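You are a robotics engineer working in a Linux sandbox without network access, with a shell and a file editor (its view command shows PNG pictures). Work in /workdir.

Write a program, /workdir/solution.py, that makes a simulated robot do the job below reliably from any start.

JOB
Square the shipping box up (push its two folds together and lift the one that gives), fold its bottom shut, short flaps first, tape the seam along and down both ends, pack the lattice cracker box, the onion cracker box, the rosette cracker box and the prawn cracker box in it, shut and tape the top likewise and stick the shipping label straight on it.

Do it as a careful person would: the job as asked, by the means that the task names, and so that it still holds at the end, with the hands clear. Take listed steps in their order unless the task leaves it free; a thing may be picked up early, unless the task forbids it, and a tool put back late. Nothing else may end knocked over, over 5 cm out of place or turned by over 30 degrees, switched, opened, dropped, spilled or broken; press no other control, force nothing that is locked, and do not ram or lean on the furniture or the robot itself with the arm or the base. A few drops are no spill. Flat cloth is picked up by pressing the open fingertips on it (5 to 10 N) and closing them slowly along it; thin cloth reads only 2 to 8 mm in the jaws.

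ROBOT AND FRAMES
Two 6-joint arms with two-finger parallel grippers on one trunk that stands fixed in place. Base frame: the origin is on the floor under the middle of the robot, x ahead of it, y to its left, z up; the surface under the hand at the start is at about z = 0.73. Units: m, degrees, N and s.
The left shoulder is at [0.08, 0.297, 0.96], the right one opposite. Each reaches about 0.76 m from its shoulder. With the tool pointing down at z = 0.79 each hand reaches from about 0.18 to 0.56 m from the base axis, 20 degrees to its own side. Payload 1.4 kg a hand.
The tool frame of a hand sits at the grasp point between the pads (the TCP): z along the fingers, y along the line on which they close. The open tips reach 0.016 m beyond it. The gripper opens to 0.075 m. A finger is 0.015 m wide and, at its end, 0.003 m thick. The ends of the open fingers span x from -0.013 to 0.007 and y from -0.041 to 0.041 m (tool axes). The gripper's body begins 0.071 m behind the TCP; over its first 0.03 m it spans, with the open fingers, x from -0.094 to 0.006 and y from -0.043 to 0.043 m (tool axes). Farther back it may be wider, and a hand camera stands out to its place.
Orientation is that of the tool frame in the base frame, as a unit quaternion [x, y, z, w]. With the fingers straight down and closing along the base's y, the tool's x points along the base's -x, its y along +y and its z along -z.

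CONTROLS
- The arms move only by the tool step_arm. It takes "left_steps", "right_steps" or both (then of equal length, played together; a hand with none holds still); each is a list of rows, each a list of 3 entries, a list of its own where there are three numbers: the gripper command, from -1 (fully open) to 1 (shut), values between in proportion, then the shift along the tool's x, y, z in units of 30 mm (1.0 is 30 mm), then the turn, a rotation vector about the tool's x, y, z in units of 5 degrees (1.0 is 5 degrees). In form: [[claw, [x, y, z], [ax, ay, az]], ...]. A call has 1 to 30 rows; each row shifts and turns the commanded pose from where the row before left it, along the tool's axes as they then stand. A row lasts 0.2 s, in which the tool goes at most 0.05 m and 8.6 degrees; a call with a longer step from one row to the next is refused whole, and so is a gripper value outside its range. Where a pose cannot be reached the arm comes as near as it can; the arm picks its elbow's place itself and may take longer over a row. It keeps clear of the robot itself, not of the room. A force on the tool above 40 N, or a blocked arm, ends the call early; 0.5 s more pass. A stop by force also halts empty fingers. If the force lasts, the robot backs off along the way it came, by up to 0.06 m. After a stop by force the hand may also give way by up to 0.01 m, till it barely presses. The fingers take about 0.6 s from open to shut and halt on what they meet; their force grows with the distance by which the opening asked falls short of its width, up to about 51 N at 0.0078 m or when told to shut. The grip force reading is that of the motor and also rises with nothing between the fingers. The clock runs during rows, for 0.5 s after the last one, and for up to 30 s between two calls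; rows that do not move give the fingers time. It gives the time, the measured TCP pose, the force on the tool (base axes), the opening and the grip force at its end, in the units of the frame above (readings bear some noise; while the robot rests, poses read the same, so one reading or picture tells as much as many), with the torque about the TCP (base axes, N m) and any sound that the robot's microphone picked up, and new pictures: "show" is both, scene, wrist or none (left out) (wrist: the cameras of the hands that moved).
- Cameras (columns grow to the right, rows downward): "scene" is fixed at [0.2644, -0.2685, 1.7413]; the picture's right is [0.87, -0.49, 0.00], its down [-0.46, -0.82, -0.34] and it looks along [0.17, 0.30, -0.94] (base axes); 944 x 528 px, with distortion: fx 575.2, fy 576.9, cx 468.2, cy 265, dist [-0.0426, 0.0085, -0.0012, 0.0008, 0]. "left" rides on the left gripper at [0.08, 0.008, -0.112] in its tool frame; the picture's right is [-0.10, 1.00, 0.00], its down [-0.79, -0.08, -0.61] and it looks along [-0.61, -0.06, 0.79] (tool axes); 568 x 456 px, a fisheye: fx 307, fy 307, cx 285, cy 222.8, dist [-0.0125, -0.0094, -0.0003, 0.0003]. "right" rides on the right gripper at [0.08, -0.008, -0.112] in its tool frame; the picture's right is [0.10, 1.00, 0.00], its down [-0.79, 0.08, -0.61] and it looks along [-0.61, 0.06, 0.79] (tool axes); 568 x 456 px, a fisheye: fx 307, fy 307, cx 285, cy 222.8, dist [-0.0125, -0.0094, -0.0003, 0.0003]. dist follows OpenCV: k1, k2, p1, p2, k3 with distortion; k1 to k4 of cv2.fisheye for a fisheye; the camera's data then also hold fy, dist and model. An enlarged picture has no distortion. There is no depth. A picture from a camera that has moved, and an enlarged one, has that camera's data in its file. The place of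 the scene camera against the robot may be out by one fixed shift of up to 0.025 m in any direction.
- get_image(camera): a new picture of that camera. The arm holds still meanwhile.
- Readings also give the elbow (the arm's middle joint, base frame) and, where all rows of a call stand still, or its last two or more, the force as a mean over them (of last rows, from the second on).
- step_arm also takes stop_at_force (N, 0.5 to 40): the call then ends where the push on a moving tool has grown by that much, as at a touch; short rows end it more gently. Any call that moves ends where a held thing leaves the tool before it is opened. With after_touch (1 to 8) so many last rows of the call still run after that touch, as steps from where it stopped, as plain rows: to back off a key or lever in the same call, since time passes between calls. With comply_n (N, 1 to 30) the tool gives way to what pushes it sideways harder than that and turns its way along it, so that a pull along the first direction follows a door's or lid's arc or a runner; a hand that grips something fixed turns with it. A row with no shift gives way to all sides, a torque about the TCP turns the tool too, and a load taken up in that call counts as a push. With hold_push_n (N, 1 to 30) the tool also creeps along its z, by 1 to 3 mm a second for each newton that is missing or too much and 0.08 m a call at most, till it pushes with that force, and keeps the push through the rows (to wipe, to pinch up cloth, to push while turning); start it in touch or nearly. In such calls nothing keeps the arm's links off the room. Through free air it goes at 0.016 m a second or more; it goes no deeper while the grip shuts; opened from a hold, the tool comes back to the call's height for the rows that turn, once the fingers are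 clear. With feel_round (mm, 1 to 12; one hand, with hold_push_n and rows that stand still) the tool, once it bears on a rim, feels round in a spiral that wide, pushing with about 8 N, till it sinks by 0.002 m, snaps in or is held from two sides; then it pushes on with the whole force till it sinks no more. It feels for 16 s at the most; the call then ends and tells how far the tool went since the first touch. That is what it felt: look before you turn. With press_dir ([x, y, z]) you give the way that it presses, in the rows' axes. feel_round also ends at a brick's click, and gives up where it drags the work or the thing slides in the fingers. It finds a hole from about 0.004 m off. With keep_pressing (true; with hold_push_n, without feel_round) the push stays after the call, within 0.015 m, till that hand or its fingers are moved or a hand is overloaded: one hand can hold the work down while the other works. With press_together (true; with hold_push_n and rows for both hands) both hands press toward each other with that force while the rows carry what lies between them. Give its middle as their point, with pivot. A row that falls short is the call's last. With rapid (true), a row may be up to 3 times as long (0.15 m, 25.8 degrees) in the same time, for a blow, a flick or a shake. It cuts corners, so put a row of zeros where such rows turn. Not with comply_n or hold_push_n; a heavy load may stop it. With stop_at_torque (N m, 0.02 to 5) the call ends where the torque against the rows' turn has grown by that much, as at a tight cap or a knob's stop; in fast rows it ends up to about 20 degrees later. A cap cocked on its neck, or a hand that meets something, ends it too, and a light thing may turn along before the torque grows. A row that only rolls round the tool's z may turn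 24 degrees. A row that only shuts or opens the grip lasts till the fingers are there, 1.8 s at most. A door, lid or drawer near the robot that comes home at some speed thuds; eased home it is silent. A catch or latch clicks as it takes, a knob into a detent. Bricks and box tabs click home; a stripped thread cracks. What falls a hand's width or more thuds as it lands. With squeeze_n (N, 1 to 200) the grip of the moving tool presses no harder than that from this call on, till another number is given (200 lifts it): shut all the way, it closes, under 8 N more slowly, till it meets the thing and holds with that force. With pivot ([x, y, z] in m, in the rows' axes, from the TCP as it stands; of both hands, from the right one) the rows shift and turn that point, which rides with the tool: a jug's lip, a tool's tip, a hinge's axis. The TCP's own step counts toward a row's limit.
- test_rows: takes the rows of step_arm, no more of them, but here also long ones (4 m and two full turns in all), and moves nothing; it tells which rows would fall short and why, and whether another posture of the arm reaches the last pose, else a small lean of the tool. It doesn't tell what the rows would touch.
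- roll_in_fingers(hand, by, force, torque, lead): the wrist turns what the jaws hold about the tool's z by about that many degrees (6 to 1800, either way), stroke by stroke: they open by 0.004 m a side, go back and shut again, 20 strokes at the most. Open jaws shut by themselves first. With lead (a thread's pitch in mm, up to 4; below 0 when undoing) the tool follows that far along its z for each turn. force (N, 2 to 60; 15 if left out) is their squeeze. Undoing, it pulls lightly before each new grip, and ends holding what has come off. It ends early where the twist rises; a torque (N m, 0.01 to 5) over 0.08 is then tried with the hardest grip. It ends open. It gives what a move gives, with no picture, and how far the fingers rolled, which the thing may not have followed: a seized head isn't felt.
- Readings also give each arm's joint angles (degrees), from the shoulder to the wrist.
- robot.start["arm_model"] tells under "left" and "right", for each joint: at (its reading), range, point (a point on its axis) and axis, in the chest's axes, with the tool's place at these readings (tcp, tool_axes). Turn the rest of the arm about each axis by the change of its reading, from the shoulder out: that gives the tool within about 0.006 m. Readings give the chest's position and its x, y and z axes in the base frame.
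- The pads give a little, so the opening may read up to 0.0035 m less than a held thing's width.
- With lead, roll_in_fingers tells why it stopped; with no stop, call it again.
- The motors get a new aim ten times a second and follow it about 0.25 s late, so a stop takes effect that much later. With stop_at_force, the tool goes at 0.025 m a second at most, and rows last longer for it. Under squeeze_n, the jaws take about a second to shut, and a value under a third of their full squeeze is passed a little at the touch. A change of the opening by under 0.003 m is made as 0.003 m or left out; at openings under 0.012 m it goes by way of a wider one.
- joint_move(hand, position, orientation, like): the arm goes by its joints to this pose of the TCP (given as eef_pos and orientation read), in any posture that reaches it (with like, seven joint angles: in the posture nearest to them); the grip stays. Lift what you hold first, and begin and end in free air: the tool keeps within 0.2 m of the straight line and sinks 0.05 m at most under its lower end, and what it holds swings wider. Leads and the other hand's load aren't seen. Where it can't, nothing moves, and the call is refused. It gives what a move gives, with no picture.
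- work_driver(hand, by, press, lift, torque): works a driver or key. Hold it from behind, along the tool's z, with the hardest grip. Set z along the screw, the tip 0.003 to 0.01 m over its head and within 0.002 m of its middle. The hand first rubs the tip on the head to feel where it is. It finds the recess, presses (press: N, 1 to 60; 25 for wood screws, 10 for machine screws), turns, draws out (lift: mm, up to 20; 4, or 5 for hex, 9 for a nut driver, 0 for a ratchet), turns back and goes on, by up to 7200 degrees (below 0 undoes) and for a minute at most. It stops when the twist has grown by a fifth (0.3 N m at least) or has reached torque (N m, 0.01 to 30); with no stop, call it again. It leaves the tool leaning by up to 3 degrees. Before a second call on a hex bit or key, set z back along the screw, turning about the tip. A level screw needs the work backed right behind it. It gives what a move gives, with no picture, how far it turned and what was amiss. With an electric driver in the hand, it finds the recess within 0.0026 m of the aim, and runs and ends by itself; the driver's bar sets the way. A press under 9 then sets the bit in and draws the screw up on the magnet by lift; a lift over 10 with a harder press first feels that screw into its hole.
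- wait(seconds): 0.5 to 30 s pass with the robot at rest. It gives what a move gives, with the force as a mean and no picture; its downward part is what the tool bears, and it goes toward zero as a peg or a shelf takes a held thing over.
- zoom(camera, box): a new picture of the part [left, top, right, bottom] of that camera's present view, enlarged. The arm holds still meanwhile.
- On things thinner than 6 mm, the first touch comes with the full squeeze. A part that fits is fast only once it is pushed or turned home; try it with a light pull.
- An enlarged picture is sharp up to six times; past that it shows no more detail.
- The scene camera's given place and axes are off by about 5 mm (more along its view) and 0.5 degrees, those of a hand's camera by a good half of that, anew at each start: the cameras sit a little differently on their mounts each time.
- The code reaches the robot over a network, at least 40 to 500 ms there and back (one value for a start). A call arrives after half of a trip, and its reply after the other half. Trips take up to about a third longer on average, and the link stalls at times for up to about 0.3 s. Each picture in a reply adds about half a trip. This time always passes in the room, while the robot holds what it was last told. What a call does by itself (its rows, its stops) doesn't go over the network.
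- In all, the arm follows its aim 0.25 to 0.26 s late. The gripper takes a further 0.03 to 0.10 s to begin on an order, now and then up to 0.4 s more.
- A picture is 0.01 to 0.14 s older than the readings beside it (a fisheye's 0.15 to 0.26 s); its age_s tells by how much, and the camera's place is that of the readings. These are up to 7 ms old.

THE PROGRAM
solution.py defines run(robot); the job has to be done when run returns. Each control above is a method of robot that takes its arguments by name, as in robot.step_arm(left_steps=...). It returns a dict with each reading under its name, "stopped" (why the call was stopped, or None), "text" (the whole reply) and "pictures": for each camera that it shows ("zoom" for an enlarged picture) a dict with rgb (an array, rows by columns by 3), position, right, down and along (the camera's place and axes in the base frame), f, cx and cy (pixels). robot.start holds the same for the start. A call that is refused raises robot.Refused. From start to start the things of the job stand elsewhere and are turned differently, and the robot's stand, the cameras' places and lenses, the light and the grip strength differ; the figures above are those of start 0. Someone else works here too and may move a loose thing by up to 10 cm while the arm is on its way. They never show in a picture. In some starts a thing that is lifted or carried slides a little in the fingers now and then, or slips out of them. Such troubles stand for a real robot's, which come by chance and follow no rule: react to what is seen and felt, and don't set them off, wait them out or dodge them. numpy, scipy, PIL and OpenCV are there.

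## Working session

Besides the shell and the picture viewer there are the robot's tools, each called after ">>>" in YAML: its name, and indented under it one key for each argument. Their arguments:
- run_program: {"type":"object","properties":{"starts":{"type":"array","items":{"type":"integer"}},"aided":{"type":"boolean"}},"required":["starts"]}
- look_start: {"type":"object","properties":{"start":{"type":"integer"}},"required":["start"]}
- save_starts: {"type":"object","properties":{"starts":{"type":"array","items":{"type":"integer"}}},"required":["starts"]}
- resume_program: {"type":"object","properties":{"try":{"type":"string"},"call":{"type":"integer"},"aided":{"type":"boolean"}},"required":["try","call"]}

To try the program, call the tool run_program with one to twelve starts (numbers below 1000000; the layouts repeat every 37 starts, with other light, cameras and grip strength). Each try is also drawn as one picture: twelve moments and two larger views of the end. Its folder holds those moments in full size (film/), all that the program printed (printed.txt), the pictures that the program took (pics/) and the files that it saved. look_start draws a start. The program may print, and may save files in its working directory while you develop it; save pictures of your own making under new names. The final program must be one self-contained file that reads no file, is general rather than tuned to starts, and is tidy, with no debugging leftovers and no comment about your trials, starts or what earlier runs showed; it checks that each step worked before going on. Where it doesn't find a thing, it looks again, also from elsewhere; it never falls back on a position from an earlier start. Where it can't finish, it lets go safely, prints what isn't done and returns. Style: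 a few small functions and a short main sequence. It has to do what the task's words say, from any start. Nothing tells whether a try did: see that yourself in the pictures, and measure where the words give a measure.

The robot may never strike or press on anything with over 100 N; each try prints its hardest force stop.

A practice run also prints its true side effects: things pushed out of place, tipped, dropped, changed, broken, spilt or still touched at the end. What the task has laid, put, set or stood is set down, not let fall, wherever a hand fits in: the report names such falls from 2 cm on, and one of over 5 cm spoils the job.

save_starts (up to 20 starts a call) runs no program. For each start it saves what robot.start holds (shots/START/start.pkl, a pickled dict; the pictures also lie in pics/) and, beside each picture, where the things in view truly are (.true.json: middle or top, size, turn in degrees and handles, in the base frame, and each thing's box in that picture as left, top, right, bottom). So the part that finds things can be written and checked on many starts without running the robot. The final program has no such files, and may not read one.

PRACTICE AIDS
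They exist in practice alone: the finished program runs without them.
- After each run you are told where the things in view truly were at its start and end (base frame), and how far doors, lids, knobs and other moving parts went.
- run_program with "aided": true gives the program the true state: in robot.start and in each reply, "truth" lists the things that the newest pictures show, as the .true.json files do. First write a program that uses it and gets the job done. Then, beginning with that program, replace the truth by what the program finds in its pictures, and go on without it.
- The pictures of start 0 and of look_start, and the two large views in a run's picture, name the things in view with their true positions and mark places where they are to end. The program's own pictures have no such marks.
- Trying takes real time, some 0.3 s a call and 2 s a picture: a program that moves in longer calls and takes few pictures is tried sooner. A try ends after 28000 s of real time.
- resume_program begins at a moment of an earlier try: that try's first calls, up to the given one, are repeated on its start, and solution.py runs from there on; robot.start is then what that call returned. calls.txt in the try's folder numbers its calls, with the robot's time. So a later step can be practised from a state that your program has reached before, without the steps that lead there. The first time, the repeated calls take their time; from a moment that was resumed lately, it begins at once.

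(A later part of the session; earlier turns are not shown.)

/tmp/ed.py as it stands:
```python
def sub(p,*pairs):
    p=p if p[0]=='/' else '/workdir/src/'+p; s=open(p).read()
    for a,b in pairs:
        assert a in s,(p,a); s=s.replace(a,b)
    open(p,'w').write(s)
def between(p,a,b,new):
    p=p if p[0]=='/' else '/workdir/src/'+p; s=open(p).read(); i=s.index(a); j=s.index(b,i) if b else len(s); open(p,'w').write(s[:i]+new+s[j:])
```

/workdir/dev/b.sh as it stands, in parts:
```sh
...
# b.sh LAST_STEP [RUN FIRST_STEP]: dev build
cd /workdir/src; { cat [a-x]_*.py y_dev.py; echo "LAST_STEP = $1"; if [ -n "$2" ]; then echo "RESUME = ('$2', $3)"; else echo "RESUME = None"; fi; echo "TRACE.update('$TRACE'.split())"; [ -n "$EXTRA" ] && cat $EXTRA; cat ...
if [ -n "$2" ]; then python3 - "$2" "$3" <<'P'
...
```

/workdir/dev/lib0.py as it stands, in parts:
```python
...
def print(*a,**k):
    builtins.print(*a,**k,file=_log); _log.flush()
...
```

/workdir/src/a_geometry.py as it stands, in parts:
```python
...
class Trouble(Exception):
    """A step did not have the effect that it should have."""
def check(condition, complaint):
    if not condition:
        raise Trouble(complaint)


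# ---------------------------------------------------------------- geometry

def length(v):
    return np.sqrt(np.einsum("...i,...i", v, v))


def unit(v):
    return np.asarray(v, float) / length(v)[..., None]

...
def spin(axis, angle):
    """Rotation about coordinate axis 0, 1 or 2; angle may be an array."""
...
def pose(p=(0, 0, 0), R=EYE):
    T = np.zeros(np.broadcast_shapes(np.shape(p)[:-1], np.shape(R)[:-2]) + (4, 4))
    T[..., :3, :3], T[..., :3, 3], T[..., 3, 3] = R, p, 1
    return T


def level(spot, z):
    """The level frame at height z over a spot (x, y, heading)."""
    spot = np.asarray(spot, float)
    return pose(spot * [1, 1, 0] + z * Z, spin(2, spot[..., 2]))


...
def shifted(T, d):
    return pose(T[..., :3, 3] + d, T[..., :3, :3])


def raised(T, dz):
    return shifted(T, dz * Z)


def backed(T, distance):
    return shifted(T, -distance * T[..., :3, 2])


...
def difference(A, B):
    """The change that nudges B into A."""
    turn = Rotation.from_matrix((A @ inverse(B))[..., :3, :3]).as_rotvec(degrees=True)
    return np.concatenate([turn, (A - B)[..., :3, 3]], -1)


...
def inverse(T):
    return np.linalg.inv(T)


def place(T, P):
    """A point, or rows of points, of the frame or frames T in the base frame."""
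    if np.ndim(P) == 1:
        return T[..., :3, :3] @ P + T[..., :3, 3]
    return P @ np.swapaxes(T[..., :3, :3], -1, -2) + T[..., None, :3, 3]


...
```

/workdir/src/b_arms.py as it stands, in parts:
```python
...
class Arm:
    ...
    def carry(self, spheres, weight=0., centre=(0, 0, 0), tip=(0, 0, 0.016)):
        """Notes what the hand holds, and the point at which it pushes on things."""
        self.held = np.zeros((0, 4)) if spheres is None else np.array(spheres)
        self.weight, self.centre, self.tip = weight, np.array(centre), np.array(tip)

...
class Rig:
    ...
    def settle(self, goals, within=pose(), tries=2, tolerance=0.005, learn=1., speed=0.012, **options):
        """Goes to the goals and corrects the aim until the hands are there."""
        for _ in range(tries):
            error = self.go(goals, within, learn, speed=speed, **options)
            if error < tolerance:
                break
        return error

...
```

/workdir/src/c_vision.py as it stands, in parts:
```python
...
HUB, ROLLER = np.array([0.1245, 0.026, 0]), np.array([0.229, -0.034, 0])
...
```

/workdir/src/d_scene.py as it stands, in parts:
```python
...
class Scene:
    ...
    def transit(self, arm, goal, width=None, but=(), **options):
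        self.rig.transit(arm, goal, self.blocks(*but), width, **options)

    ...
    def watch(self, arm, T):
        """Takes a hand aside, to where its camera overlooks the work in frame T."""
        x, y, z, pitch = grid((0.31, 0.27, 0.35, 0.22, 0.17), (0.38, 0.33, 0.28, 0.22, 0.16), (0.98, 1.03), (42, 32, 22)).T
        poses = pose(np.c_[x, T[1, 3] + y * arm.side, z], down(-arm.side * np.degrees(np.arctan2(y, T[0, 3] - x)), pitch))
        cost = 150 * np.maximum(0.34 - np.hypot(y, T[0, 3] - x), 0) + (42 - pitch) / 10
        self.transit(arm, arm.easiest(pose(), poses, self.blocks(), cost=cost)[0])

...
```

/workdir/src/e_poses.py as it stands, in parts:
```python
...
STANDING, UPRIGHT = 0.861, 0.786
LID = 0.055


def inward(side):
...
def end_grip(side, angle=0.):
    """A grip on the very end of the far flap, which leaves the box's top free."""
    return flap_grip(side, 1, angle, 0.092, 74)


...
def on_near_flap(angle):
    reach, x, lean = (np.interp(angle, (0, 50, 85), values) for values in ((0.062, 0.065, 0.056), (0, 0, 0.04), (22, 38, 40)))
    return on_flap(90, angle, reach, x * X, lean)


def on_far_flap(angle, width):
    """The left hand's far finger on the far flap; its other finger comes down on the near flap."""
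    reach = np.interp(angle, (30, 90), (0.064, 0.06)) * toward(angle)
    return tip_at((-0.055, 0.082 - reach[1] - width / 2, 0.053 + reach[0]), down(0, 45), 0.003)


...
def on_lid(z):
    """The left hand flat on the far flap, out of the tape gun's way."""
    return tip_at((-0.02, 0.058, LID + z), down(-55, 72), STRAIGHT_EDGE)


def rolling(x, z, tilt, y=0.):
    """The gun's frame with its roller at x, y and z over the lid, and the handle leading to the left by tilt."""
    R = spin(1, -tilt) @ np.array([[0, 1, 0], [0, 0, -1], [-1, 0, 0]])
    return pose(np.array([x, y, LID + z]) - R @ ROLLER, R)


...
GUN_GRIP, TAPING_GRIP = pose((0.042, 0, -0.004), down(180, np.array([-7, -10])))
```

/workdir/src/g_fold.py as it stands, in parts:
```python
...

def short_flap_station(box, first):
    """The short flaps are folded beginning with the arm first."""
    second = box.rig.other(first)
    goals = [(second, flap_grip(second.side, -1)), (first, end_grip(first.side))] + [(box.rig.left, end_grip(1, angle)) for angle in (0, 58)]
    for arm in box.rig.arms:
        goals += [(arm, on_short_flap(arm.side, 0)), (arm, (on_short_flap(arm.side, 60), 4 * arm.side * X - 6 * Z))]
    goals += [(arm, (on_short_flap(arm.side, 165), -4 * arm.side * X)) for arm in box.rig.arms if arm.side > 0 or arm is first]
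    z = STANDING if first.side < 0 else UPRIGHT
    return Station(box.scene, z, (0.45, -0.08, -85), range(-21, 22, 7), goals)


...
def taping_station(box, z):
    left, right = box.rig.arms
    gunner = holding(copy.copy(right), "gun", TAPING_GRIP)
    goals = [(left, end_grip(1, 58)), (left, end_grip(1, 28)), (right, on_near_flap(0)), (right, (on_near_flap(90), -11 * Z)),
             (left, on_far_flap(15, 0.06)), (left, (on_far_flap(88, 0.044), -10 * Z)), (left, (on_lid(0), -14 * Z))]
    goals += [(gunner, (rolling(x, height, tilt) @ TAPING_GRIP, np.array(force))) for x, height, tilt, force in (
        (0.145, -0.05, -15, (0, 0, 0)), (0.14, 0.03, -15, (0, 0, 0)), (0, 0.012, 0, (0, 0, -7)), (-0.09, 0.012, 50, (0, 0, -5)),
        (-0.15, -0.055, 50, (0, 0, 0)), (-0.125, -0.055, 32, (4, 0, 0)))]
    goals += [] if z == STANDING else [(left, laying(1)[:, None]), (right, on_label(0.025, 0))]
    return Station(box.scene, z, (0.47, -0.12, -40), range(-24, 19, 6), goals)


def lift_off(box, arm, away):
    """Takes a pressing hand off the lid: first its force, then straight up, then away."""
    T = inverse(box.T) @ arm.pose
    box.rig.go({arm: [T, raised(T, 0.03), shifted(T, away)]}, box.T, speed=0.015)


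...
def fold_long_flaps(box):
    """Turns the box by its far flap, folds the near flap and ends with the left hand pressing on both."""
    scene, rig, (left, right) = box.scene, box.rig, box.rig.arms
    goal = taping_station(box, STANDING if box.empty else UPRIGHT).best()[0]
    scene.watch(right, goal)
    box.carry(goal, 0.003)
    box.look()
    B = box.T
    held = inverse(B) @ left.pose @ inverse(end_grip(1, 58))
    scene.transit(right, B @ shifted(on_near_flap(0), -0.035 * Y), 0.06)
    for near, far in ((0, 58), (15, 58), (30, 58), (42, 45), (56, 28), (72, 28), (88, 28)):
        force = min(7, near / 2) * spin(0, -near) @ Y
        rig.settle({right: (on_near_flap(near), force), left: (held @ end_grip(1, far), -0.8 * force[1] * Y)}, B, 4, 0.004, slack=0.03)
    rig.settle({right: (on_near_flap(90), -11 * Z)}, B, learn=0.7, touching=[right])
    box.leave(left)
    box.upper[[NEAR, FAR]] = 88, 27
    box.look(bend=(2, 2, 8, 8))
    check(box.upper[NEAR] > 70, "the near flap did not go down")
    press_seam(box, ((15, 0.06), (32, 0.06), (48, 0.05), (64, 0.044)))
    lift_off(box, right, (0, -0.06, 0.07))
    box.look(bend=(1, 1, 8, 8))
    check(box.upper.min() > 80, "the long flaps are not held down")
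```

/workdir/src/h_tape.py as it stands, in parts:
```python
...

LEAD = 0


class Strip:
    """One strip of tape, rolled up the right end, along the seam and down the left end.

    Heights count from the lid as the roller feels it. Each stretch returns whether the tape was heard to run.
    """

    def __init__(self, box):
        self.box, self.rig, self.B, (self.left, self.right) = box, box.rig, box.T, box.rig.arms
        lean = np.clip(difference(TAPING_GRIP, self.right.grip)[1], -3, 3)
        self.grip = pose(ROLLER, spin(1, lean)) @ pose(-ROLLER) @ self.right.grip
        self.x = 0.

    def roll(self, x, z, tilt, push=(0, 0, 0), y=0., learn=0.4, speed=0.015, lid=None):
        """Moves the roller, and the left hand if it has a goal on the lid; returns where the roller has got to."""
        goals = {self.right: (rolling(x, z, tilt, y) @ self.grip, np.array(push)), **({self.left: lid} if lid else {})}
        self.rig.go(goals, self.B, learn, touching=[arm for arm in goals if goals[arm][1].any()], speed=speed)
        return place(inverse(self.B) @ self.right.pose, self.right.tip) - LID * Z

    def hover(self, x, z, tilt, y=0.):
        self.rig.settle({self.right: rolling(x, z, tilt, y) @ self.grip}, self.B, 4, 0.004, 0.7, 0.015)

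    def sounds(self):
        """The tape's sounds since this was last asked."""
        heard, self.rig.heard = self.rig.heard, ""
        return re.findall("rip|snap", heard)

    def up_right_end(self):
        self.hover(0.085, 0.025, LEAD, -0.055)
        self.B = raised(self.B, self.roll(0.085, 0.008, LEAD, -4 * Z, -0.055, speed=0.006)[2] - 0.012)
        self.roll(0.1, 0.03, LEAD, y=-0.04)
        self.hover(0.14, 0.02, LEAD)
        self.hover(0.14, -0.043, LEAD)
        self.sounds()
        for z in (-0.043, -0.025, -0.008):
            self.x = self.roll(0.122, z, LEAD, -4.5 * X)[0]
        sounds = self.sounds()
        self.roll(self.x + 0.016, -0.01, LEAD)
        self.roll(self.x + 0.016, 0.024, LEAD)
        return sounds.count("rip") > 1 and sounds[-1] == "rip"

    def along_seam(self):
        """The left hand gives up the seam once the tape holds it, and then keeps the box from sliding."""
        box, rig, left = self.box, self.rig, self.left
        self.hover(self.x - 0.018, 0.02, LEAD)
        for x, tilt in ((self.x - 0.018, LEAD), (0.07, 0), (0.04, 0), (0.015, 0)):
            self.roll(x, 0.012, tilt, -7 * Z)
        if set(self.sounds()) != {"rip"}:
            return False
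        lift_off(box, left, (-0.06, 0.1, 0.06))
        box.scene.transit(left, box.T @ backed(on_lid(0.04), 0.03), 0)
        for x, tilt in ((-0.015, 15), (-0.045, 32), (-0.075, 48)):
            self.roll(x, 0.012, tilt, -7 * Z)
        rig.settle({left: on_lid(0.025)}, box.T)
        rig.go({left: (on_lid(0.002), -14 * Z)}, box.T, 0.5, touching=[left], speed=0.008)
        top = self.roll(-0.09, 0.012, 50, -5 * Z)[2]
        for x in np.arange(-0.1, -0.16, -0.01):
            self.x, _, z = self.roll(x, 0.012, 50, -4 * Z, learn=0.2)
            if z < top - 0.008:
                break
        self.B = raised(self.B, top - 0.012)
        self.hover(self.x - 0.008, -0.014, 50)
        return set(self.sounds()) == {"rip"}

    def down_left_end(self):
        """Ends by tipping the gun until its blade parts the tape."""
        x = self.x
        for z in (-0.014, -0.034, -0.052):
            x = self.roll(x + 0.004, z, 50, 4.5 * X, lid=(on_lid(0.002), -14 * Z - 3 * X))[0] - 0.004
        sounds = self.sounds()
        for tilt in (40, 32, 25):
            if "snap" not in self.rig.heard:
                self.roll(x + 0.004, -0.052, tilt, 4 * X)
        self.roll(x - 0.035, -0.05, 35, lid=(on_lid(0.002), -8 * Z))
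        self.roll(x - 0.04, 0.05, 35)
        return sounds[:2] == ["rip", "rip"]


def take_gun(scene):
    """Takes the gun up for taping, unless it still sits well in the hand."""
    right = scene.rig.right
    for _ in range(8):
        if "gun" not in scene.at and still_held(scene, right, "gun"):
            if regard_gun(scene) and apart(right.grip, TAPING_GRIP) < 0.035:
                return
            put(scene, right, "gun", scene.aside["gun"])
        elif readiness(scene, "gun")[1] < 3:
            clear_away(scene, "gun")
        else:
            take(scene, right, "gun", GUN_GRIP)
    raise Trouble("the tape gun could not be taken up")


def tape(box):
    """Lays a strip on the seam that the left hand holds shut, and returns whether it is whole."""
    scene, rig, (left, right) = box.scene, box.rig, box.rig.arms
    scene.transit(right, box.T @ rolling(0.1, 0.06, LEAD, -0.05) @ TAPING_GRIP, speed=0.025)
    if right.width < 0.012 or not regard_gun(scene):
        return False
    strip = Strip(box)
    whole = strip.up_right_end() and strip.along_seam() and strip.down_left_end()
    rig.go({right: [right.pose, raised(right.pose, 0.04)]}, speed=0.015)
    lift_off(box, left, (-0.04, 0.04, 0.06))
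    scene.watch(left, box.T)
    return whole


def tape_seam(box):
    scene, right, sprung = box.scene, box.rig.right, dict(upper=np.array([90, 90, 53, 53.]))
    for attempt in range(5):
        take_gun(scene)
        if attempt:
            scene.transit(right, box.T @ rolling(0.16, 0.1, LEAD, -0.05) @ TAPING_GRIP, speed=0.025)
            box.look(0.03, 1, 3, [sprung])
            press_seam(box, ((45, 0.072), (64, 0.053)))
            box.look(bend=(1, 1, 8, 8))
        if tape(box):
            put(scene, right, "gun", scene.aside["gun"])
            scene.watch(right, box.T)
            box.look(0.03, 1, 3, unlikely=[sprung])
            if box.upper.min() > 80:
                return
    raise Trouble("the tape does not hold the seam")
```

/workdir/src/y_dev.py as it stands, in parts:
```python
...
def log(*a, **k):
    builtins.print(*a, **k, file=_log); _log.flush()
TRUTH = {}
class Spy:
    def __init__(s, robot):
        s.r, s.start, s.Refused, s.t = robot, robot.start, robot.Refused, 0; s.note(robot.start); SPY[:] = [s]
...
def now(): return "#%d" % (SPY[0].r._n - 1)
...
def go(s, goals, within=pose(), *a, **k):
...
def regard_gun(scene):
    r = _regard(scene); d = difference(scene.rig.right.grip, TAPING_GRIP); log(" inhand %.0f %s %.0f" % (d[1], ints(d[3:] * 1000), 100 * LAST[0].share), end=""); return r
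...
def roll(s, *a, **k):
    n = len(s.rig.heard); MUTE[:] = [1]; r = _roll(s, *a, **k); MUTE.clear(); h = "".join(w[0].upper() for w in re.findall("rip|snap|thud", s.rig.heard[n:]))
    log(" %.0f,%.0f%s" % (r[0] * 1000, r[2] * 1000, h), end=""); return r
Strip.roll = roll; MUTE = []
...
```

View /workdir/pics/a.png

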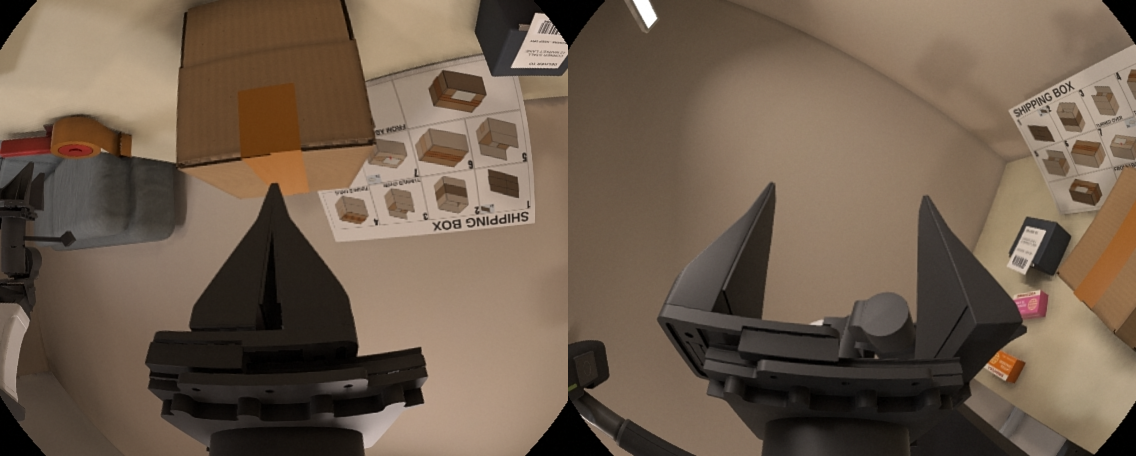

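```bash
cd /tmp; cat > e1.py <<'E'
from ed import *
between('h_tape.py','LEAD = 0','def take_gun','''class Strip:
    """One strip of tape, rolled up the right end, along the seam and down the left end.

    x and z are where the roller is, with heights counted from the lid as the roller feels it, and y is where it finds the seam.
    """

    def __init__(self, box):
        self.box, self.rig, self.B, (self.left, self.right) = box, box.rig, box.T, box.rig.arms
        lean = np.clip(difference(TAPING_GRIP, self.right.grip)[1], -3, 3)
        self.grip = pose(ROLLER, spin(1, lean)) @ pose(-ROLLER) @ self.right.grip
        self.x = self.y = self.z = 0.

    def roll(self, x, z, tilt, push=(0, 0, 0), y=0., learn=0.5, speed=0.015, lid=None):
        """Moves the roller, and the left hand if it has a goal on the lid."""
        goals = {self.right: (rolling(x, z, tilt, self.y + y) @ self.grip, np.array(push)), **({self.left: lid} if lid else {})}
        self.rig.go(goals, self.B, learn, touching=[arm for arm in goals if goals[arm][1].any()], speed=speed)
        self.x, _, self.z = place(inverse(self.B) @ self.right.pose, self.right.tip) - LID * Z

    def hover(self, x, z, tilt, y=0.):
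        self.rig.settle({self.right: rolling(x, z, tilt, self.y + y) @ self.grip}, self.B, 4, 0.004, 0.7, 0.015)

    def lay(self, way, push, lid=None):
        """Rolls along a way until the tape is heard to run; if it is not, the roller is off the seam and tries either side."""
        self.rig.heard = ""
        for y in (0, 0.011, -0.011, 0.02, -0.02):
            for x, z, tilt in way + way[-1:] * (1 + (y != 0)):
                self.roll(x, z, tilt, push, y, lid=lid)
                if "rip" in self.rig.heard:
                    self.y += 0.8 * y
                    return
        raise Trouble("the tape does not run")

    def up_right_end(self):
        self.hover(0.085, 0.025, LEAD, -0.055)
        self.roll(0.085, 0.008, LEAD, -4 * Z, -0.055, speed=0.006)
        self.B = raised(self.B, self.z - 0.012)
        self.roll(0.1, 0.03, LEAD, y=-0.04)
        self.hover(0.14, 0.02, LEAD)
        self.hover(0.14, -0.048, LEAD)
        self.lay([(0.122, -0.054, LEAD), (0.122, -0.04, LEAD)], -4.5 * X)
        self.roll(0.122, -0.027, LEAD, -4.5 * X)
        if self.z < -0.02:
            self.lay([(0.122, -0.008, LEAD)], -4.5 * X)
        edge = self.x
        self.roll(edge + 0.016, -0.01, LEAD)
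        self.roll(edge + 0.016, 0.024, LEAD)
        self.hover(edge - 0.018, 0.02, LEAD)

    def along_seam(self):
        """The left hand gives up the seam once the tape holds it, and then keeps the box from sliding."""
        box, rig, left = self.box, self.rig, self.left
        for x in (self.x, 0.072, 0.045, 0.015):
            self.lay([(x, 0.012, 0)], -7 * Z)
        lift_off(box, left, (-0.04, 0.08, 0.06))
        box.scene.transit(left, box.T @ backed(on_lid(0.04), 0.03), 0)
        for x, tilt in ((-0.015, 15), (-0.045, 32), (-0.075, 48)):
            self.lay([(x, 0.012, tilt)], -7 * Z)
        rig.settle({left: on_lid(0.025)}, box.T)
        rig.go({left: (on_lid(0.002), -14 * Z)}, box.T, 0.5, touching=[left], speed=0.008)
        self.roll(-0.09, 0.012, 50, -6 * Z)
        self.B = raised(self.B, self.z - 0.012)
        for x in np.arange(-0.1, -0.16, -0.01):
            self.roll(x, 0.012, 50, -6 * Z, learn=0.2)
            if self.z < 0.004:
                break
        self.hover(self.x - 0.008, -0.012, 50)

    def down_left_end(self):
        """Ends by tipping the gun until its blade parts the tape."""
        lid = (on_lid(0.002), -14 * Z - 3 * X)
        self.roll(self.x + 0.012, -0.012, 50, 4.5 * X, lid=lid)
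        for z in (-0.031, -0.049):
            if self.z > z + 0.011:
                self.lay([(self.x, z, 50)], 4.5 * X, lid)
        for tilt in (42, 33, 25):
            if "snap" not in self.rig.heard.split("rip")[-1]:
                self.roll(self.x, -0.05, tilt, 4 * X)
        self.roll(self.x - 0.035, -0.05, 35, lid=(on_lid(0.002), -8 * Z))


''')
between('h_tape.py','def tape(box)','def tape_seam','''def tape(box):
    """Lays a strip on the seam that the left hand holds shut, and returns whether it is whole."""
    scene, rig, (left, right) = box.scene, box.rig, box.rig.arms
    scene.transit(right, box.T @ rolling(0.1, 0.06, LEAD, -0.05) @ TAPING_GRIP, speed=0.025)
    if right.width < 0.012 or not regard_gun(scene):
        return False
    strip = Strip(box)
    whole = succeeds(strip.up_right_end) and succeeds(strip.along_seam) and succeeds(strip.down_left_end)
    T = shifted(inverse(box.T) @ right.pose, 0.015 * np.sign(strip.x) * (strip.z < 0) * X)
    rig.go({right: [T, raised(T, 0.05 - strip.z)]}, box.T, speed=0.015)
    lift_off(box, left, (-0.03, 0.03, 0.05))
    scene.watch(left, box.T)
    return whole


''')
sub('a_geometry.py',('''        raise Trouble(complaint)
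''','''        raise Trouble(complaint)


def succeeds(action, *arguments):
    try:
        action(*arguments)
    except Trouble as trouble:
        print("Trouble:", trouble)
        return False
    return True
'''))
sub('e_poses.py',("LID = 0.055\n","LID = 0.055\nLEAD = -4\n"))
sub('g_fold.py',('''    goals = [(left, end_grip(1, 58)), (left, end_grip(1, 28)), (right, on_near_flap(0)), (right, (on_near_flap(90), -11 * Z)),
             (left, on_far_flap(15, 0.06)), (left, (on_far_flap(88, 0.044), -10 * Z)), (left, (on_lid(0), -14 * Z))]''','''    goals = [(left, BEFORE_PUSH @ end_grip(1, 58)), (left, end_grip(1, 28)), (right, BEFORE_PUSH @ on_near_flap(0)),
             (right, (on_near_flap(90), -11 * Z)), (left, on_far_flap(15, 0.06)), (left, (on_far_flap(88, 0.044), -10 * Z)),
             (left, (on_lid(0), -14 * Z))]'''),
("(0.145, -0.05, -15, (0, 0, 0)), (0.14, 0.03, -15, (0, 0, 0))","(0.145, -0.055, LEAD, (0, 0, 0)), (0.145, 0.03, LEAD, (0, 0, 0))"),
("    box.carry(goal, 0.003)","    box.carry(goal @ BEFORE_PUSH, 0.003)"),
("def short_flap_station","BEFORE_PUSH = level((-0.005, -0.018, -4), 0)\n\n\ndef short_flap_station"),
('''    """Turns the box by its far flap, folds the near flap and ends with the left hand pressing on both."""''','''    """Turns the box by its far flap, folds the near flap, which pushes the box on a little, and ends pressing on both."""'''))
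sub('y_dev.py',('''    log(" %.0f,%.0f%s" % (r[0] * 1000, r[2] * 1000, h), end=""); return r''','''    y = place(inverse(s.B) @ s.right.pose, s.right.tip)[1]
    log(" %.0f,%.0f%s%s" % (s.x * 1000, s.z * 1000, "y%.0f" % (y * 1000) if abs(y) > 0.005 else "", h), end=""); return r'''),
("TRUTH = {}","TRUTH = {}\ndef print(*a): log('\\n', now(), *a, end='')"))
E
python3 e1.py; python3 dry.py 6 23 25 0 31 36 34; cd /workdir; dev/b.sh 12
```

```text
6 ok 10s l:oni=8 >(0.52,0.20,0)=8 l:ros=5 >(0.55,0.10,150)=8 slide:(0.39,-0.30,-116)=-10 l:pra=6 >(0.52,0.20,180)=8 fold_l(0.38,-0.17,-46)=4
    fold_short_flaps>watch:966 rJ4 -1; fold_short_flaps>square:1588 rJ6 -23; fold_short_flaps>square:1590 rJ6 -0; fold_short_flaps>square:1592 rJ6 -0; fold_short_flaps>square:1593 rJ6 -9; fold_short_flaps>take:1400 rJ4 1; fold_short_flaps>leave:1416 rJ4 1; fold_long_flaps>watch:966 rJ6 -2; fold_long_flaps>carry:1432 lJ4 -3; tape_seam>watch:966 rJ6 -6; roll_over>watch:966 rJ6 -3; turn_over>watch:966 rJ6 -7; stick_label>watch:966 rJ6 -0; stick_label:2062 lJ4 1
23 ok 7s r:gun=5 >(0.00,-0.65,-30)=8 l:ros=5 >(0.65,0.15,-30)=8 slide:(0.40,-0.29,-122)=2 r:gun=8 >(0.10,-0.49,-8)=5
    fold_short_flaps>square:1588 rJ6 -9; roll_over>watch:966 rJ6 -0; turn_over>watch:966 rJ6 0
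25 ok 4s r:gun=8 >(0.48,-0.60,40)=8 l:pra=1 r:gun=8 >(0.60,-0.48,10)=5
    fold_short_flaps>square:1588 rJ6 2; succeeds>along_seam:1825 arms -1; succeeds>along_seam:1828 arms 1; succeeds>along_seam:1817 lJ3 1
0 ok 7s r:gun=8 >(0.35,-0.60,30)=8 l:lat=2 l:ros=2 l:oni=8 >(0.35,0.33,-150)=8 l:pra=8 >(0.32,0.33,90)=8 r:gun=8 >(0.34,-0.47,12)=8
    fold_short_flaps>square:1588 rJ6 -2; fold_short_flaps>take:1400 rJ4 -1; fold_short_flaps>leave:1416 rJ4 -1; succeeds>along_seam:1817 lJ3 0
31 ok 8s r:gun=-7 >(0.00,-0.72,-30)=8 slide:(0.39,-0.28,-116)=-8 l:lat=3 fold_l(0.40,-0.17,-40)=4 r:gun=8 >(0.03,-0.44,-45)=-7
    move>take:1193 rT -1; move>take:1193 rx -1; move>take:1199 rx -1; move>take:1200 rx -1; move>take:1210 rx -10; move>put:1244 rT -9; move>put:1244 rx -9; move>put:1245 rx -2; move>put:1247 rx -1; move>put:1249 rx -1; move>put:1251 rx -1; stand_up:1570 lx -2; fold_short_flaps>watch:966 rJ4 -0; fold_short_flaps>square:1588 rJ6 -21; fold_short_flaps>square:1593 rJ6 -7; fold_long_flaps>watch:966 rJ4 0; fold_long_flaps>carry:1432 lJ4 1; tape_seam>watch:966 rJ6 -2; turn_over>roll_over:1917 rJ6 1; roll_over>watch:966 rJ6 -3; turn_over>watch:966 rJ4 1
36 ok 8s l:lat=8 >(0.60,0.25,150)=8 l:ros=8 >(0.55,0.18,150)=8 l:pra=8 >(0.55,0.08,150)=8 slide:(0.45,-0.22,-110)=5 l:pra=2
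    fold_short_flaps>square:1588 rT -4; fold_short_flaps>square:1588 rJ6 -3; fold_short_flaps>square:1588 rx -4; fold_short_flaps>square:1593 rx 2; fold_short_flaps>take:1400 rJ4 2; fold_short_flaps>leave:1416 rJ4 2; fold_long_flaps>carry:1432 lJ4 2
34 ok 6s r:gun=6 >(0.00,-0.60,-30)=8 l:ros=-3 >(0.67,0.20,150)=7 turn_o(0.42,-0.11,-66)=3 l:oni=3 l:lat=5 >(0.55,0.08,-30)=8 l:pra=8 >(0.67,0.20,150)=8 r:gun=8 >(0.06,-0.49,-14)=6
    fold_short_flaps>square:1588 rJ6 -17; fold_short_flaps>square:1593 rJ6 -2; fold_short_flaps>take:1400 rJ4 1; fold_short_flaps>take:1400 lJ3 -9
```

>>> run_program:
  starts: [76,79,12,13,17,19,20,24,26,27]
  aided: true

```text
start 76: the program ran to its end; ended at 795 s after 527 calls; force stops 0; side effects: order gun is still touched; picture: runs/113_start76/film.png
truly, at the start (base frame, m): lattice cracker box middle [0.39, 0.107, 0.749], turned -87.0 degrees; shipping box inside top [0.455, -0.088, 0.813], turned -90.0 degrees; onion cracker box middle [0.365, 0.262, 0.749], turned -58.0 degrees; rosette cracker box middle [0.534, 0.097, 0.749], turned 105.0 degrees; prawn cracker box middle [0.487, 0.32, 0.749], turned 146.0 degrees; shipping label middle [0.625, 0.162, 0.805], turned -90.0 degrees; shipping box left bottom flap middle [0.413, -0.058, 0.738], turned to 0.0 degrees (shut 90.0, open 0.0); shipping box front bottom flap middle [0.409, -0.088, 0.732], turned to 0.0 degrees (shut 90.0, open 0.0); shipping box left wall middle [0.5, -0.058, 0.738], turned to 2.0 degrees (shut 90.0, open 0.0); shipping box back bottom flap middle [0.409, -0.248, 0.741], turned to 0.0 degrees (shut 90.0, open 0.0); shipping box back wall middle [0.5, -0.248, 0.741], turned to 178.0 degrees (shut 90.0, open 0.0); shipping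 box left top flap middle [0.587, -0.058, 0.738], turned to 0.0 degrees (shut 90.0, open 0.0); shipping box front top flap middle [0.591, -0.088, 0.732], turned to 0.0 degrees (shut 90.0, open 0.0); label feeder middle [0.651, 0.162, 0.767], turned -90.0 degrees; shipping box back top flap middle [0.591, -0.248, 0.741], turned to 0.0 degrees (shut 90.0, open 0.0)
truly, at the end (base frame, m): shipping box middle [0.395, -0.187, 0.861], turned -46.0 degrees; lattice cracker box middle [0.388, 0.111, 0.749], turned -86.0 degrees; shipping box inside top [0.454, -0.131, 0.906], turned -46.0 degrees; onion cracker box middle [0.365, 0.262, 0.749], turned -58.0 degrees; rosette cracker box middle [0.534, 0.097, 0.749], turned 105.0 degrees; prawn cracker box middle [0.487, 0.32, 0.749], turned 146.0 degrees; shipping label middle [0.625, 0.162, 0.805], turned -90.0 degrees; red tape gun middle [0.556, -0.242, 1.113], turned -34.0 degrees; shipping box right bottom flap middle [0.5, -0.181, 0.908], turned to 90.1 degrees (shut 90.0, open 0.0); shipping box front bottom flap middle [0.424, -0.159, 0.912], turned to 90.3 degrees (shut 90.0, open 0.0); shipping box back bottom flap middle [0.479, -0.098, 0.912], turned to 90.3 degrees (shut 90.0, open 0.0); shipping box right wall middle [0.529, -0.209, 0.861], turned to 92.3 degrees (shut 90.0, open 0.0); shipping box left bottom flap middle [0.404, -0.076, 0.908], turned to 90.1 degrees (shut 90.0, open 0.0); shipping box left wall middle [0.375, -0.047, 0.861], turned to 92.3 degrees (shut 90.0, open 0.0); shipping box back wall middle [0.509, -0.069, 0.861], turned to 87.7 degrees (shut 90.0, open 0.0); shipping box left top flap middle [0.375, -0.048, 0.774], turned to 0.9 degrees (shut 90.0, open 0.0)
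truly, parts that move: shipping box left bottom flap turns from 90 (shut) to 0 (open) degrees: 0 at the start, -1.5 to 170.1 on the way, 90.1 at the end; shipping box front bottom flap turns from 90 (shut) to 0 (open) degrees: 0 at the start, -4.2 to 90.3 on the way, 90.3 at the end; shipping box left wall turns from 90 (shut) to 0 (open) degrees: 2 at the start, 2 to 111.7 on the way, 92.3 at the end; shipping box back bottom flap turns from 90 (shut) to 0 (open) degrees: 0 at the start, -5.7 to 90.3 on the way, 90.3 at the end; shipping box back wall turns from 90 (shut) to 0 (open) degrees: 178 at the start, 68.3 to 178 on the way, 87.7 at the end; shipping box left top flap turns from 90 (shut) to 0 (open) degrees: 0 at the start, -1 to 1.5 on the way, 0.9 at the end; shipping box front top flap turns from 90 (shut) to 0 (open) degrees: 0 at the start, -3.5 to 3.7 on the way, -1.3 at the end; shipping box back top flap turns from 90 (shut) to 0 (open) degrees: 0 at the start, -1.4 to 4.8 on the way, -1.1 at the end

start 79: the program ran to its end; ended at 427 s after 267 calls; force stops 0; side effects: order carton back bottom is still touched; order carton front bottom is still touched; picture: runs/113_start79/film.png
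truly, at the start (base frame, m): shipping box middle [0.468, -0.085, 0.732], turned -72.0 degrees; lattice cracker box middle [0.423, 0.102, 0.749], turned -65.0 degrees; shipping box inside top [0.426, -0.099, 0.813], turned -72.0 degrees; onion cracker box middle [0.45, 0.247, 0.749], turned 88.0 degrees; rosette cracker box middle [0.555, 0.097, 0.749], turned -18.0 degrees; prawn cracker box middle [0.473, 0.348, 0.749], turned 3.0 degrees; shipping label middle [0.675, 0.216, 0.805], turned -64.0 degrees; shipping box left bottom flap middle [0.376, -0.083, 0.738], turned to 0.0 degrees (shut 90.0, open 0.0); shipping box front bottom flap middle [0.381, -0.113, 0.732], turned to 0.0 degrees (shut 90.0, open 0.0); shipping box left wall middle [0.459, -0.056, 0.738], turned to 2.0 degrees (shut 90.0, open 0.0); shipping box back bottom flap middle [0.43, -0.265, 0.741], turned to 0.0 degrees (shut 90.0, open 0.0); shipping box left top flap middle [0.542, -0.029, 0.738], turned to 0.0 degrees (shut 90.0, open 0.0); shipping box front top flap middle [0.555, -0.057, 0.732], turned to 0.0 degrees (shut 90.0, open 0.0); shipping box back wall middle [0.517, -0.237, 0.741], turned to 178.0 degrees (shut 90.0, open 0.0); shipping box back top flap middle [0.604, -0.209, 0.741], turned to 0.0 degrees (shut 90.0, open 0.0); label feeder middle [0.699, 0.227, 0.767], turned -64.0 degrees
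truly, at the end (base frame, m): shipping box middle [0.446, -0.199, 0.862], turned -41.0 degrees; lattice cracker box middle [0.422, 0.117, 0.749], turned -71.0 degrees; onion cracker box middle [0.45, 0.247, 0.749], turned 88.0 degrees; rosette cracker box middle [0.555, 0.1, 0.749], turned -21.0 degrees; prawn cracker box middle [0.473, 0.348, 0.749], turned 3.0 degrees; shipping label middle [0.675, 0.216, 0.805], turned -64.0 degrees; shipping box front bottom flap middle [0.471, -0.17, 0.927], turned to 69.2 degrees (shut 90.0, open 0.0); shipping box left bottom flap middle [0.444, -0.088, 0.911], turned to 88.2 degrees (shut 90.0, open 0.0); shipping box right bottom flap middle [0.55, -0.183, 0.909], turned to 90.5 degrees (shut 90.0, open 0.0); shipping box back bottom flap middle [0.535, -0.088, 0.949], turned to 30.6 degrees (shut 90.0, open 0.0); shipping box left wall middle [0.413, -0.062, 0.863], turned to 91.8 degrees (shut 90.0, open 0.0); shipping box right wall middle [0.583, -0.207, 0.863], turned to 91.8 degrees (shut 90.0, open 0.0); shipping box back wall middle [0.549, -0.071, 0.864], turned to 88.2 degrees (shut 90.0, open 0.0); shipping box front top flap middle [0.446, -0.198, 0.77], turned to -1.6 degrees (shut 90.0, open 0.0); shipping box left top flap middle [0.414, -0.061, 0.775], turned to 1.2 degrees (shut 90.0, open 0.0); shipping box back top flap middle [0.549, -0.071, 0.772], turned to 1.2 degrees (shut 90.0, open 0.0)
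truly, parts that move: shipping box left bottom flap turns from 90 (shut) to 0 (open) degrees: 0 at the start, -1.4 to 167 on the way, 88.2 at the end; shipping box front bottom flap turns from 90 (shut) to 0 (open) degrees: 0 at the start, -2.8 to 69.2 on the way, 69.2 at the end; shipping box left wall turns from 90 (shut) to 0 (open) degrees: 2 at the start, 2 to 107.4 on the way, 91.8 at the end; shipping box back bottom flap turns from 90 (shut) to 0 (open) degrees: 0 at the start, -5.2 to 60.4 on the way, 30.6 at the end; shipping box left top flap turns from 90 (shut) to 0 (open) degrees: 0 at the start, -1.1 to 1.4 on the way, 1.2 at the end; shipping box front top flap turns from 90 (shut) to 0 (open) degrees: 0 at the start, -2.4 to 7.9 on the way, -1.6 at the end; shipping box back wall turns from 90 (shut) to 0 (open) degrees: 178 at the start, 72.6 to 178 on the way, 88.2 at the end; shipping box back top flap turns from 90 (shut) to 0 (open) degrees: 0 at the start, -1.5 to 1.7 on the way, 1.2 at the end

start 12: the program ran to its end; ended at 813 s after 589 calls; force stops 0; side effects: order gun is still touched; picture: runs/113_start12/film.png
truly, at the start (base frame, m): shipping box middle [0.43, -0.101, 0.732], turned 3.0 degrees; lattice cracker box middle [0.322, 0.098, 0.749], turned -18.0 degrees; shipping box inside top [0.432, -0.146, 0.813], turned 3.0 degrees; onion cracker box middle [0.322, 0.269, 0.749], turned -113.0 degrees; rosette cracker box middle [0.508, 0.105, 0.749], turned 57.0 degrees; prawn cracker box middle [0.545, 0.287, 0.749], turned 37.0 degrees; shipping label middle [0.644, 0.121, 0.805], turned -88.0 degrees; shipping box left wall middle [0.399, -0.103, 0.738], turned to 2.0 degrees (shut 90.0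, open 0.0); shipping box left top flap middle [0.395, -0.016, 0.738], turned to 0.0 degrees (shut 90.0, open 0.0); shipping box front top flap middle [0.425, -0.01, 0.732], turned to 0.0 degrees (shut 90.0, open 0.0); shipping box left bottom flap middle [0.404, -0.19, 0.738], turned to 0.0 degrees (shut 90.0, open 0.0); shipping box front bottom flap middle [0.435, -0.192, 0.732], turned to 0.0 degrees (shut 90.0, open 0.0); shipping box back top flap middle [0.584, -0.001, 0.741], turned to 0.0 degrees (shut 90.0, open 0.0); label feeder middle [0.67, 0.122, 0.767], turned -88.0 degrees; shipping box back wall middle [0.589, -0.093, 0.741], turned to 178.0 degrees (shut 90.0, open 0.0); shipping box back bottom flap middle [0.594, -0.184, 0.741], turned to 0.0 degrees (shut 90.0, open 0.0)
truly, at the end (base frame, m): shipping box middle [0.397, -0.199, 0.861], turned -45.0 degrees; lattice cracker box middle [0.322, 0.098, 0.749], turned -18.0 degrees; shipping box inside top [0.455, -0.141, 0.906], turned -45.0 degrees; onion cracker box middle [0.322, 0.269, 0.749], turned -113.0 degrees; rosette cracker box middle [0.506, 0.146, 0.749], turned 50.0 degrees; prawn cracker box middle [0.545, 0.287, 0.749], turned 37.0 degrees; shipping label middle [0.644, 0.121, 0.805], turned -88.0 degrees; red tape gun middle [0.557, -0.246, 1.11], turned -34.0 degrees; shipping box right bottom flap middle [0.502, -0.19, 0.905], turned to 94.2 degrees (shut 90.0, open 0.0); shipping box front bottom flap middle [0.426, -0.17, 0.912], turned to 90.4 degrees (shut 90.0, open 0.0); shipping box back bottom flap middle [0.479, -0.108, 0.912], turned to 90.1 degrees (shut 90.0, open 0.0); shipping box right wall middle [0.532, -0.218, 0.861], turned to 92.3 degrees (shut 90.0,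 open 0.0); shipping box left bottom flap middle [0.403, -0.088, 0.908], turned to 90.8 degrees (shut 90.0, open 0.0); shipping box left wall middle [0.373, -0.06, 0.861], turned to 92.3 degrees (shut 90.0, open 0.0); shipping box back wall middle [0.508, -0.079, 0.861], turned to 87.7 degrees (shut 90.0, open 0.0); shipping box left top flap middle [0.373, -0.061, 0.774], turned to 0.9 degrees (shut 90.0, open 0.0)
truly, parts that move: shipping box left wall turns from 90 (shut) to 0 (open) degrees: 2 at the start, 2 to 107.8 on the way, 92.3 at the end; shipping box left top flap turns from 90 (shut) to 0 (open) degrees: 0 at the start, -0.9 to 1.4 on the way, 0.9 at the end; shipping box front top flap turns from 90 (shut) to 0 (open) degrees: 0 at the start, -3.5 to 2.2 on the way, -1.8 at the end; shipping box left bottom flap turns from 90 (shut) to 0 (open) degrees: 0 at the start, -1.6 to 164.1 on the way, 90.8 at the end; shipping box front bottom flap turns from 90 (shut) to 0 (open) degrees: 0 at the start, -3.1 to 90.4 on the way, 90.4 at the end; shipping box back top flap turns from 90 (shut) to 0 (open) degrees: 0 at the start, -1.9 to 2.3 on the way, -1.1 at the end; shipping box back wall turns from 90 (shut) to 0 (open) degrees: 178 at the start, 72.2 to 178 on the way, 87.7 at the end; shipping box back bottom flap turns from 90 (shut) to 0 (open) degrees: 0 at the start, -5.5 to 90.3 on the way, 90.1 at the end

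start 13: the program ran to its end; ended at 844 s after 552 calls; force stops 0; side effects: order lattice on the floor; order gun is still touched; picture: runs/113_start13/film.png
truly, at the start (base frame, m): shipping box middle [0.5, -0.088, 0.732], turned -90.0 degrees; lattice cracker box middle [0.341, 0.084, 0.749], turned 92.0 degrees; shipping box inside top [0.455, -0.088, 0.813], turned -90.0 degrees; onion cracker box middle [0.418, 0.271, 0.749], turned -81.0 degrees; rosette cracker box middle [0.499, 0.101, 0.749], turned 15.0 degrees; prawn cracker box middle [0.505, 0.321, 0.749], turned 78.0 degrees; shipping label middle [0.625, 0.162, 0.805], turned -90.0 degrees; shipping box left bottom flap middle [0.413, -0.058, 0.738], turned to 0.0 degrees (shut 90.0, open 0.0); shipping box front bottom flap middle [0.409, -0.088, 0.732], turned to 0.0 degrees (shut 90.0, open 0.0); shipping box back bottom flap middle [0.409, -0.248, 0.741], turned to 0.0 degrees (shut 90.0, open 0.0); shipping box left wall middle [0.5, -0.058, 0.738], turned to 2.0 degrees (shut 90.0, open 0.0); shipping box back wall middle [0.5, -0.248, 0.741], turned to 178.0 degrees (shut 90.0, open 0.0); shipping box left top flap middle [0.587, -0.058, 0.738], turned to 0.0 degrees (shut 90.0, open 0.0); shipping box front top flap middle [0.591, -0.088, 0.732], turned to 0.0 degrees (shut 90.0, open 0.0); shipping box back top flap middle [0.591, -0.248, 0.741], turned to 0.0 degrees (shut 90.0, open 0.0); label feeder middle [0.651, 0.162, 0.767], turned -90.0 degrees
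truly, at the end (base frame, m): shipping box middle [0.275, -0.036, 0.861], turned -34.0 degrees; shipping box inside top [0.321, 0.032, 0.906], turned -34.0 degrees; onion cracker box middle [0.418, 0.271, 0.749], turned -81.0 degrees; rosette cracker box middle [0.499, 0.101, 0.749], turned 15.0 degrees; prawn cracker box middle [0.505, 0.321, 0.749], turned 78.0 degrees; shipping label middle [0.625, 0.162, 0.805], turned -90.0 degrees; red tape gun middle [0.466, -0.082, 1.108], turned 96.0 degrees; shipping box left wall middle [0.231, 0.093, 0.861], turned to 87.6 degrees (shut 90.0, open 0.0); shipping box left bottom flap middle [0.264, 0.069, 0.908], turned to 90.3 degrees (shut 90.0, open 0.0); shipping box back bottom flap middle [0.349, 0.062, 0.912], turned to 90.3 degrees (shut 90.0, open 0.0); shipping box left top flap middle [0.232, 0.092, 0.774], turned to 1.0 degrees (shut 90.0, open 0.0); shipping box right bottom flap middle [0.383, -0.008, 0.907], turned to 92.0 degrees (shut 90.0, open 0.0); shipping box back wall middle [0.372, 0.096, 0.861], turned to 92.4 degrees (shut 90.0, open 0.0); shipping box front bottom flap middle [0.298, -0.002, 0.913], turned to 89.5 degrees (shut 90.0, open 0.0); shipping box right wall middle [0.416, -0.032, 0.861], turned to 87.6 degrees (shut 90.0, open 0.0); shipping box back top flap middle [0.372, 0.096, 0.77], turned to -0.7 degrees (shut 90.0, open 0.0)
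truly, parts that move: shipping box left bottom flap turns from 90 (shut) to 0 (open) degrees: 0 at the start, -1.5 to 165.7 on the way, 90.3 at the end; shipping box front bottom flap turns from 90 (shut) to 0 (open) degrees: 0 at the start, -3.4 to 90.4 on the way, 89.5 at the end; shipping box back bottom flap turns from 90 (shut) to 0 (open) degrees: 0 at the start, -7.4 to 90.3 on the way, 90.3 at the end; shipping box left wall turns from 90 (shut) to 0 (open) degrees: 2 at the start, 2 to 110.3 on the way, 87.6 at the end; shipping box back wall turns from 90 (shut) to 0 (open) degrees: 178 at the start, 69.7 to 178 on the way, 92.4 at the end; shipping box left top flap turns from 90 (shut) to 0 (open) degrees: 0 at the start, -1.1 to 1 on the way, 1 at the end; shipping box front top flap turns from 90 (shut) to 0 (open) degrees: 0 at the start, -2.7 to 2.2 on the way, -0.4 at the end; shipping box back top flap turns from 90 (shut) to 0 (open) degrees: 0 at the start, -2.6 to 2.9 on the way, -0.7 at the end

start 17: the program ran to its end; ended at 983 s after 550 calls; force stops 0; side effects: order gun is still touched; picture: runs/113_start17/film.png
truly, at the start (base frame, m): shipping box middle [0.5, -0.088, 0.732], turned -90.0 degrees; lattice cracker box middle [0.52, 0.091, 0.749], turned 66.0 degrees; shipping box inside top [0.455, -0.088, 0.813], turned -90.0 degrees; onion cracker box middle [0.393, 0.177, 0.749], turned 10.0 degrees; rosette cracker box middle [0.595, 0.285, 0.749], turned 52.0 degrees; prawn cracker box middle [0.369, 0.07, 0.749], turned -81.0 degrees; shipping label middle [0.625, 0.162, 0.805], turned -90.0 degrees; shipping box left bottom flap middle [0.413, -0.058, 0.738], turned to 0.0 degrees (shut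 90.0, open 0.0); shipping box front bottom flap middle [0.409, -0.088, 0.732], turned to 0.0 degrees (shut 90.0, open 0.0); shipping box back bottom flap middle [0.409, -0.248, 0.741], turned to 0.0 degrees (shut 90.0, open 0.0); shipping box left wall middle [0.5, -0.058, 0.738], turned to 2.0 degrees (shut 90.0, open 0.0); shipping box back wall middle [0.5, -0.248, 0.741], turned to 178.0 degrees (shut 90.0, open 0.0); shipping box left top flap middle [0.587, -0.058, 0.738], turned to 0.0 degrees (shut 90.0, open 0.0); shipping box front top flap middle [0.591, -0.088, 0.732], turned to 0.0 degrees (shut 90.0, open 0.0); shipping box back top flap middle [0.591, -0.248, 0.741], turned to 0.0 degrees (shut 90.0, open 0.0); label feeder middle [0.651, 0.162, 0.767], turned -90.0 degrees
truly, at the end (base frame, m): shipping box middle [0.379, -0.165, 0.861], turned -45.0 degrees; lattice cracker box middle [0.434, 0.309, 0.749], turned 8.0 degrees; shipping box inside top [0.437, -0.108, 0.906], turned -45.0 degrees; onion cracker box middle [0.393, 0.177, 0.749], turned 10.0 degrees; rosette cracker box middle [0.595, 0.285, 0.749], turned 52.0 degrees; prawn cracker box middle [0.366, 0.087, 0.749], turned -83.0 degrees; shipping label middle [0.625, 0.162, 0.805], turned -90.0 degrees; red tape gun middle [0.543, -0.216, 1.113], turned -27.0 degrees; shipping box right bottom flap middle [0.484, -0.157, 0.908], turned to 90.8 degrees (shut 90.0, open 0.0); shipping box front bottom flap middle [0.408, -0.137, 0.912], turned to 90.3 degrees (shut 90.0, open 0.0); shipping box back bottom flap middle [0.462, -0.074, 0.912], turned to 90.3 degrees (shut 90.0, open 0.0); shipping box right wall middle [0.514, -0.185, 0.861], turned to 92.1 degrees (shut 90.0, open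 0.0); shipping box left wall middle [0.357, -0.026, 0.861], turned to 92.1 degrees (shut 90.0, open 0.0); shipping box left bottom flap middle [0.386, -0.054, 0.908], turned to 90.1 degrees (shut 90.0, open 0.0); shipping box back wall middle [0.491, -0.046, 0.861], turned to 87.9 degrees (shut 90.0, open 0.0); shipping box left top flap middle [0.357, -0.026, 0.774], turned to 0.6 degrees (shut 90.0, open 0.0)
truly, parts that move: shipping box left bottom flap turns from 90 (shut) to 0 (open) degrees: 0 at the start, -3.8 to 162.8 on the way, 90.1 at the end; shipping box front bottom flap turns from 90 (shut) to 0 (open) degrees: 0 at the start, -2.9 to 90.3 on the way, 90.3 at the end; shipping box back bottom flap turns from 90 (shut) to 0 (open) degrees: 0 at the start, -5.4 to 90.3 on the way, 90.3 at the end; shipping box left wall turns from 90 (shut) to 0 (open) degrees: 2 at the start, 2 to 111.4 on the way, 92.1 at the end; shipping box back wall turns from 90 (shut) to 0 (open) degrees: 178 at the start, 68.6 to 178 on the way, 87.9 at the end; shipping box left top flap turns from 90 (shut) to 0 (open) degrees: 0 at the start, -1.1 to 1.5 on the way, 0.6 at the end; shipping box front top flap turns from 90 (shut) to 0 (open) degrees: 0 at the start, -4.1 to 1.8 on the way, -1.3 at the end; shipping box back top flap turns from 90 (shut) to 0 (open) degrees: 0 at the start, -1.9 to 4 on the way, -1.2 at the end

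start 19: the program ran to its end; ended at 535 s after 298 calls; force stops 1, the hardest at 40 N; side effects: none; picture: runs/113_start19/film.png
truly, at the start (base frame, m): shipping box middle [0.388, -0.123, 0.732], turned -81.0 degrees; lattice cracker box middle [0.28, 0.081, 0.749], turned 32.0 degrees; shipping box inside top [0.344, -0.13, 0.813], turned -81.0 degrees; onion cracker box middle [0.288, 0.245, 0.749], turned 170.0 degrees; rosette cracker box middle [0.402, 0.075, 0.749], turned 161.0 degrees; prawn cracker box middle [0.385, 0.21, 0.749], turned -86.0 degrees; shipping label middle [0.494, 0.203, 0.805], turned -71.0 degrees; shipping box left bottom flap middle [0.297, -0.106, 0.738], turned to 0.0 degrees (shut 90.0, open 0.0); shipping box front bottom flap middle [0.298, -0.137, 0.732], turned to 0.0 degrees (shut 90.0, open 0.0); shipping box left wall middle [0.384, -0.093, 0.738], turned to 2.0 degrees (shut 90.0, open 0.0); shipping box left top flap middle [0.47, -0.08, 0.738], turned to 0.0 degrees (shut 90.0, open 0.0); shipping box front top flap middle [0.478, -0.109, 0.732], turned to 0.0 degrees (shut 90.0, open 0.0); shipping box back bottom flap middle [0.322, -0.295, 0.741], turned to 0.0 degrees (shut 90.0, open 0.0); label feeder middle [0.519, 0.212, 0.767], turned -71.0 degrees; shipping box back wall middle [0.412, -0.281, 0.741], turned to 178.0 degrees (shut 90.0, open 0.0); shipping box back top flap middle [0.503, -0.267, 0.741], turned to 0.0 degrees (shut 90.0, open 0.0)
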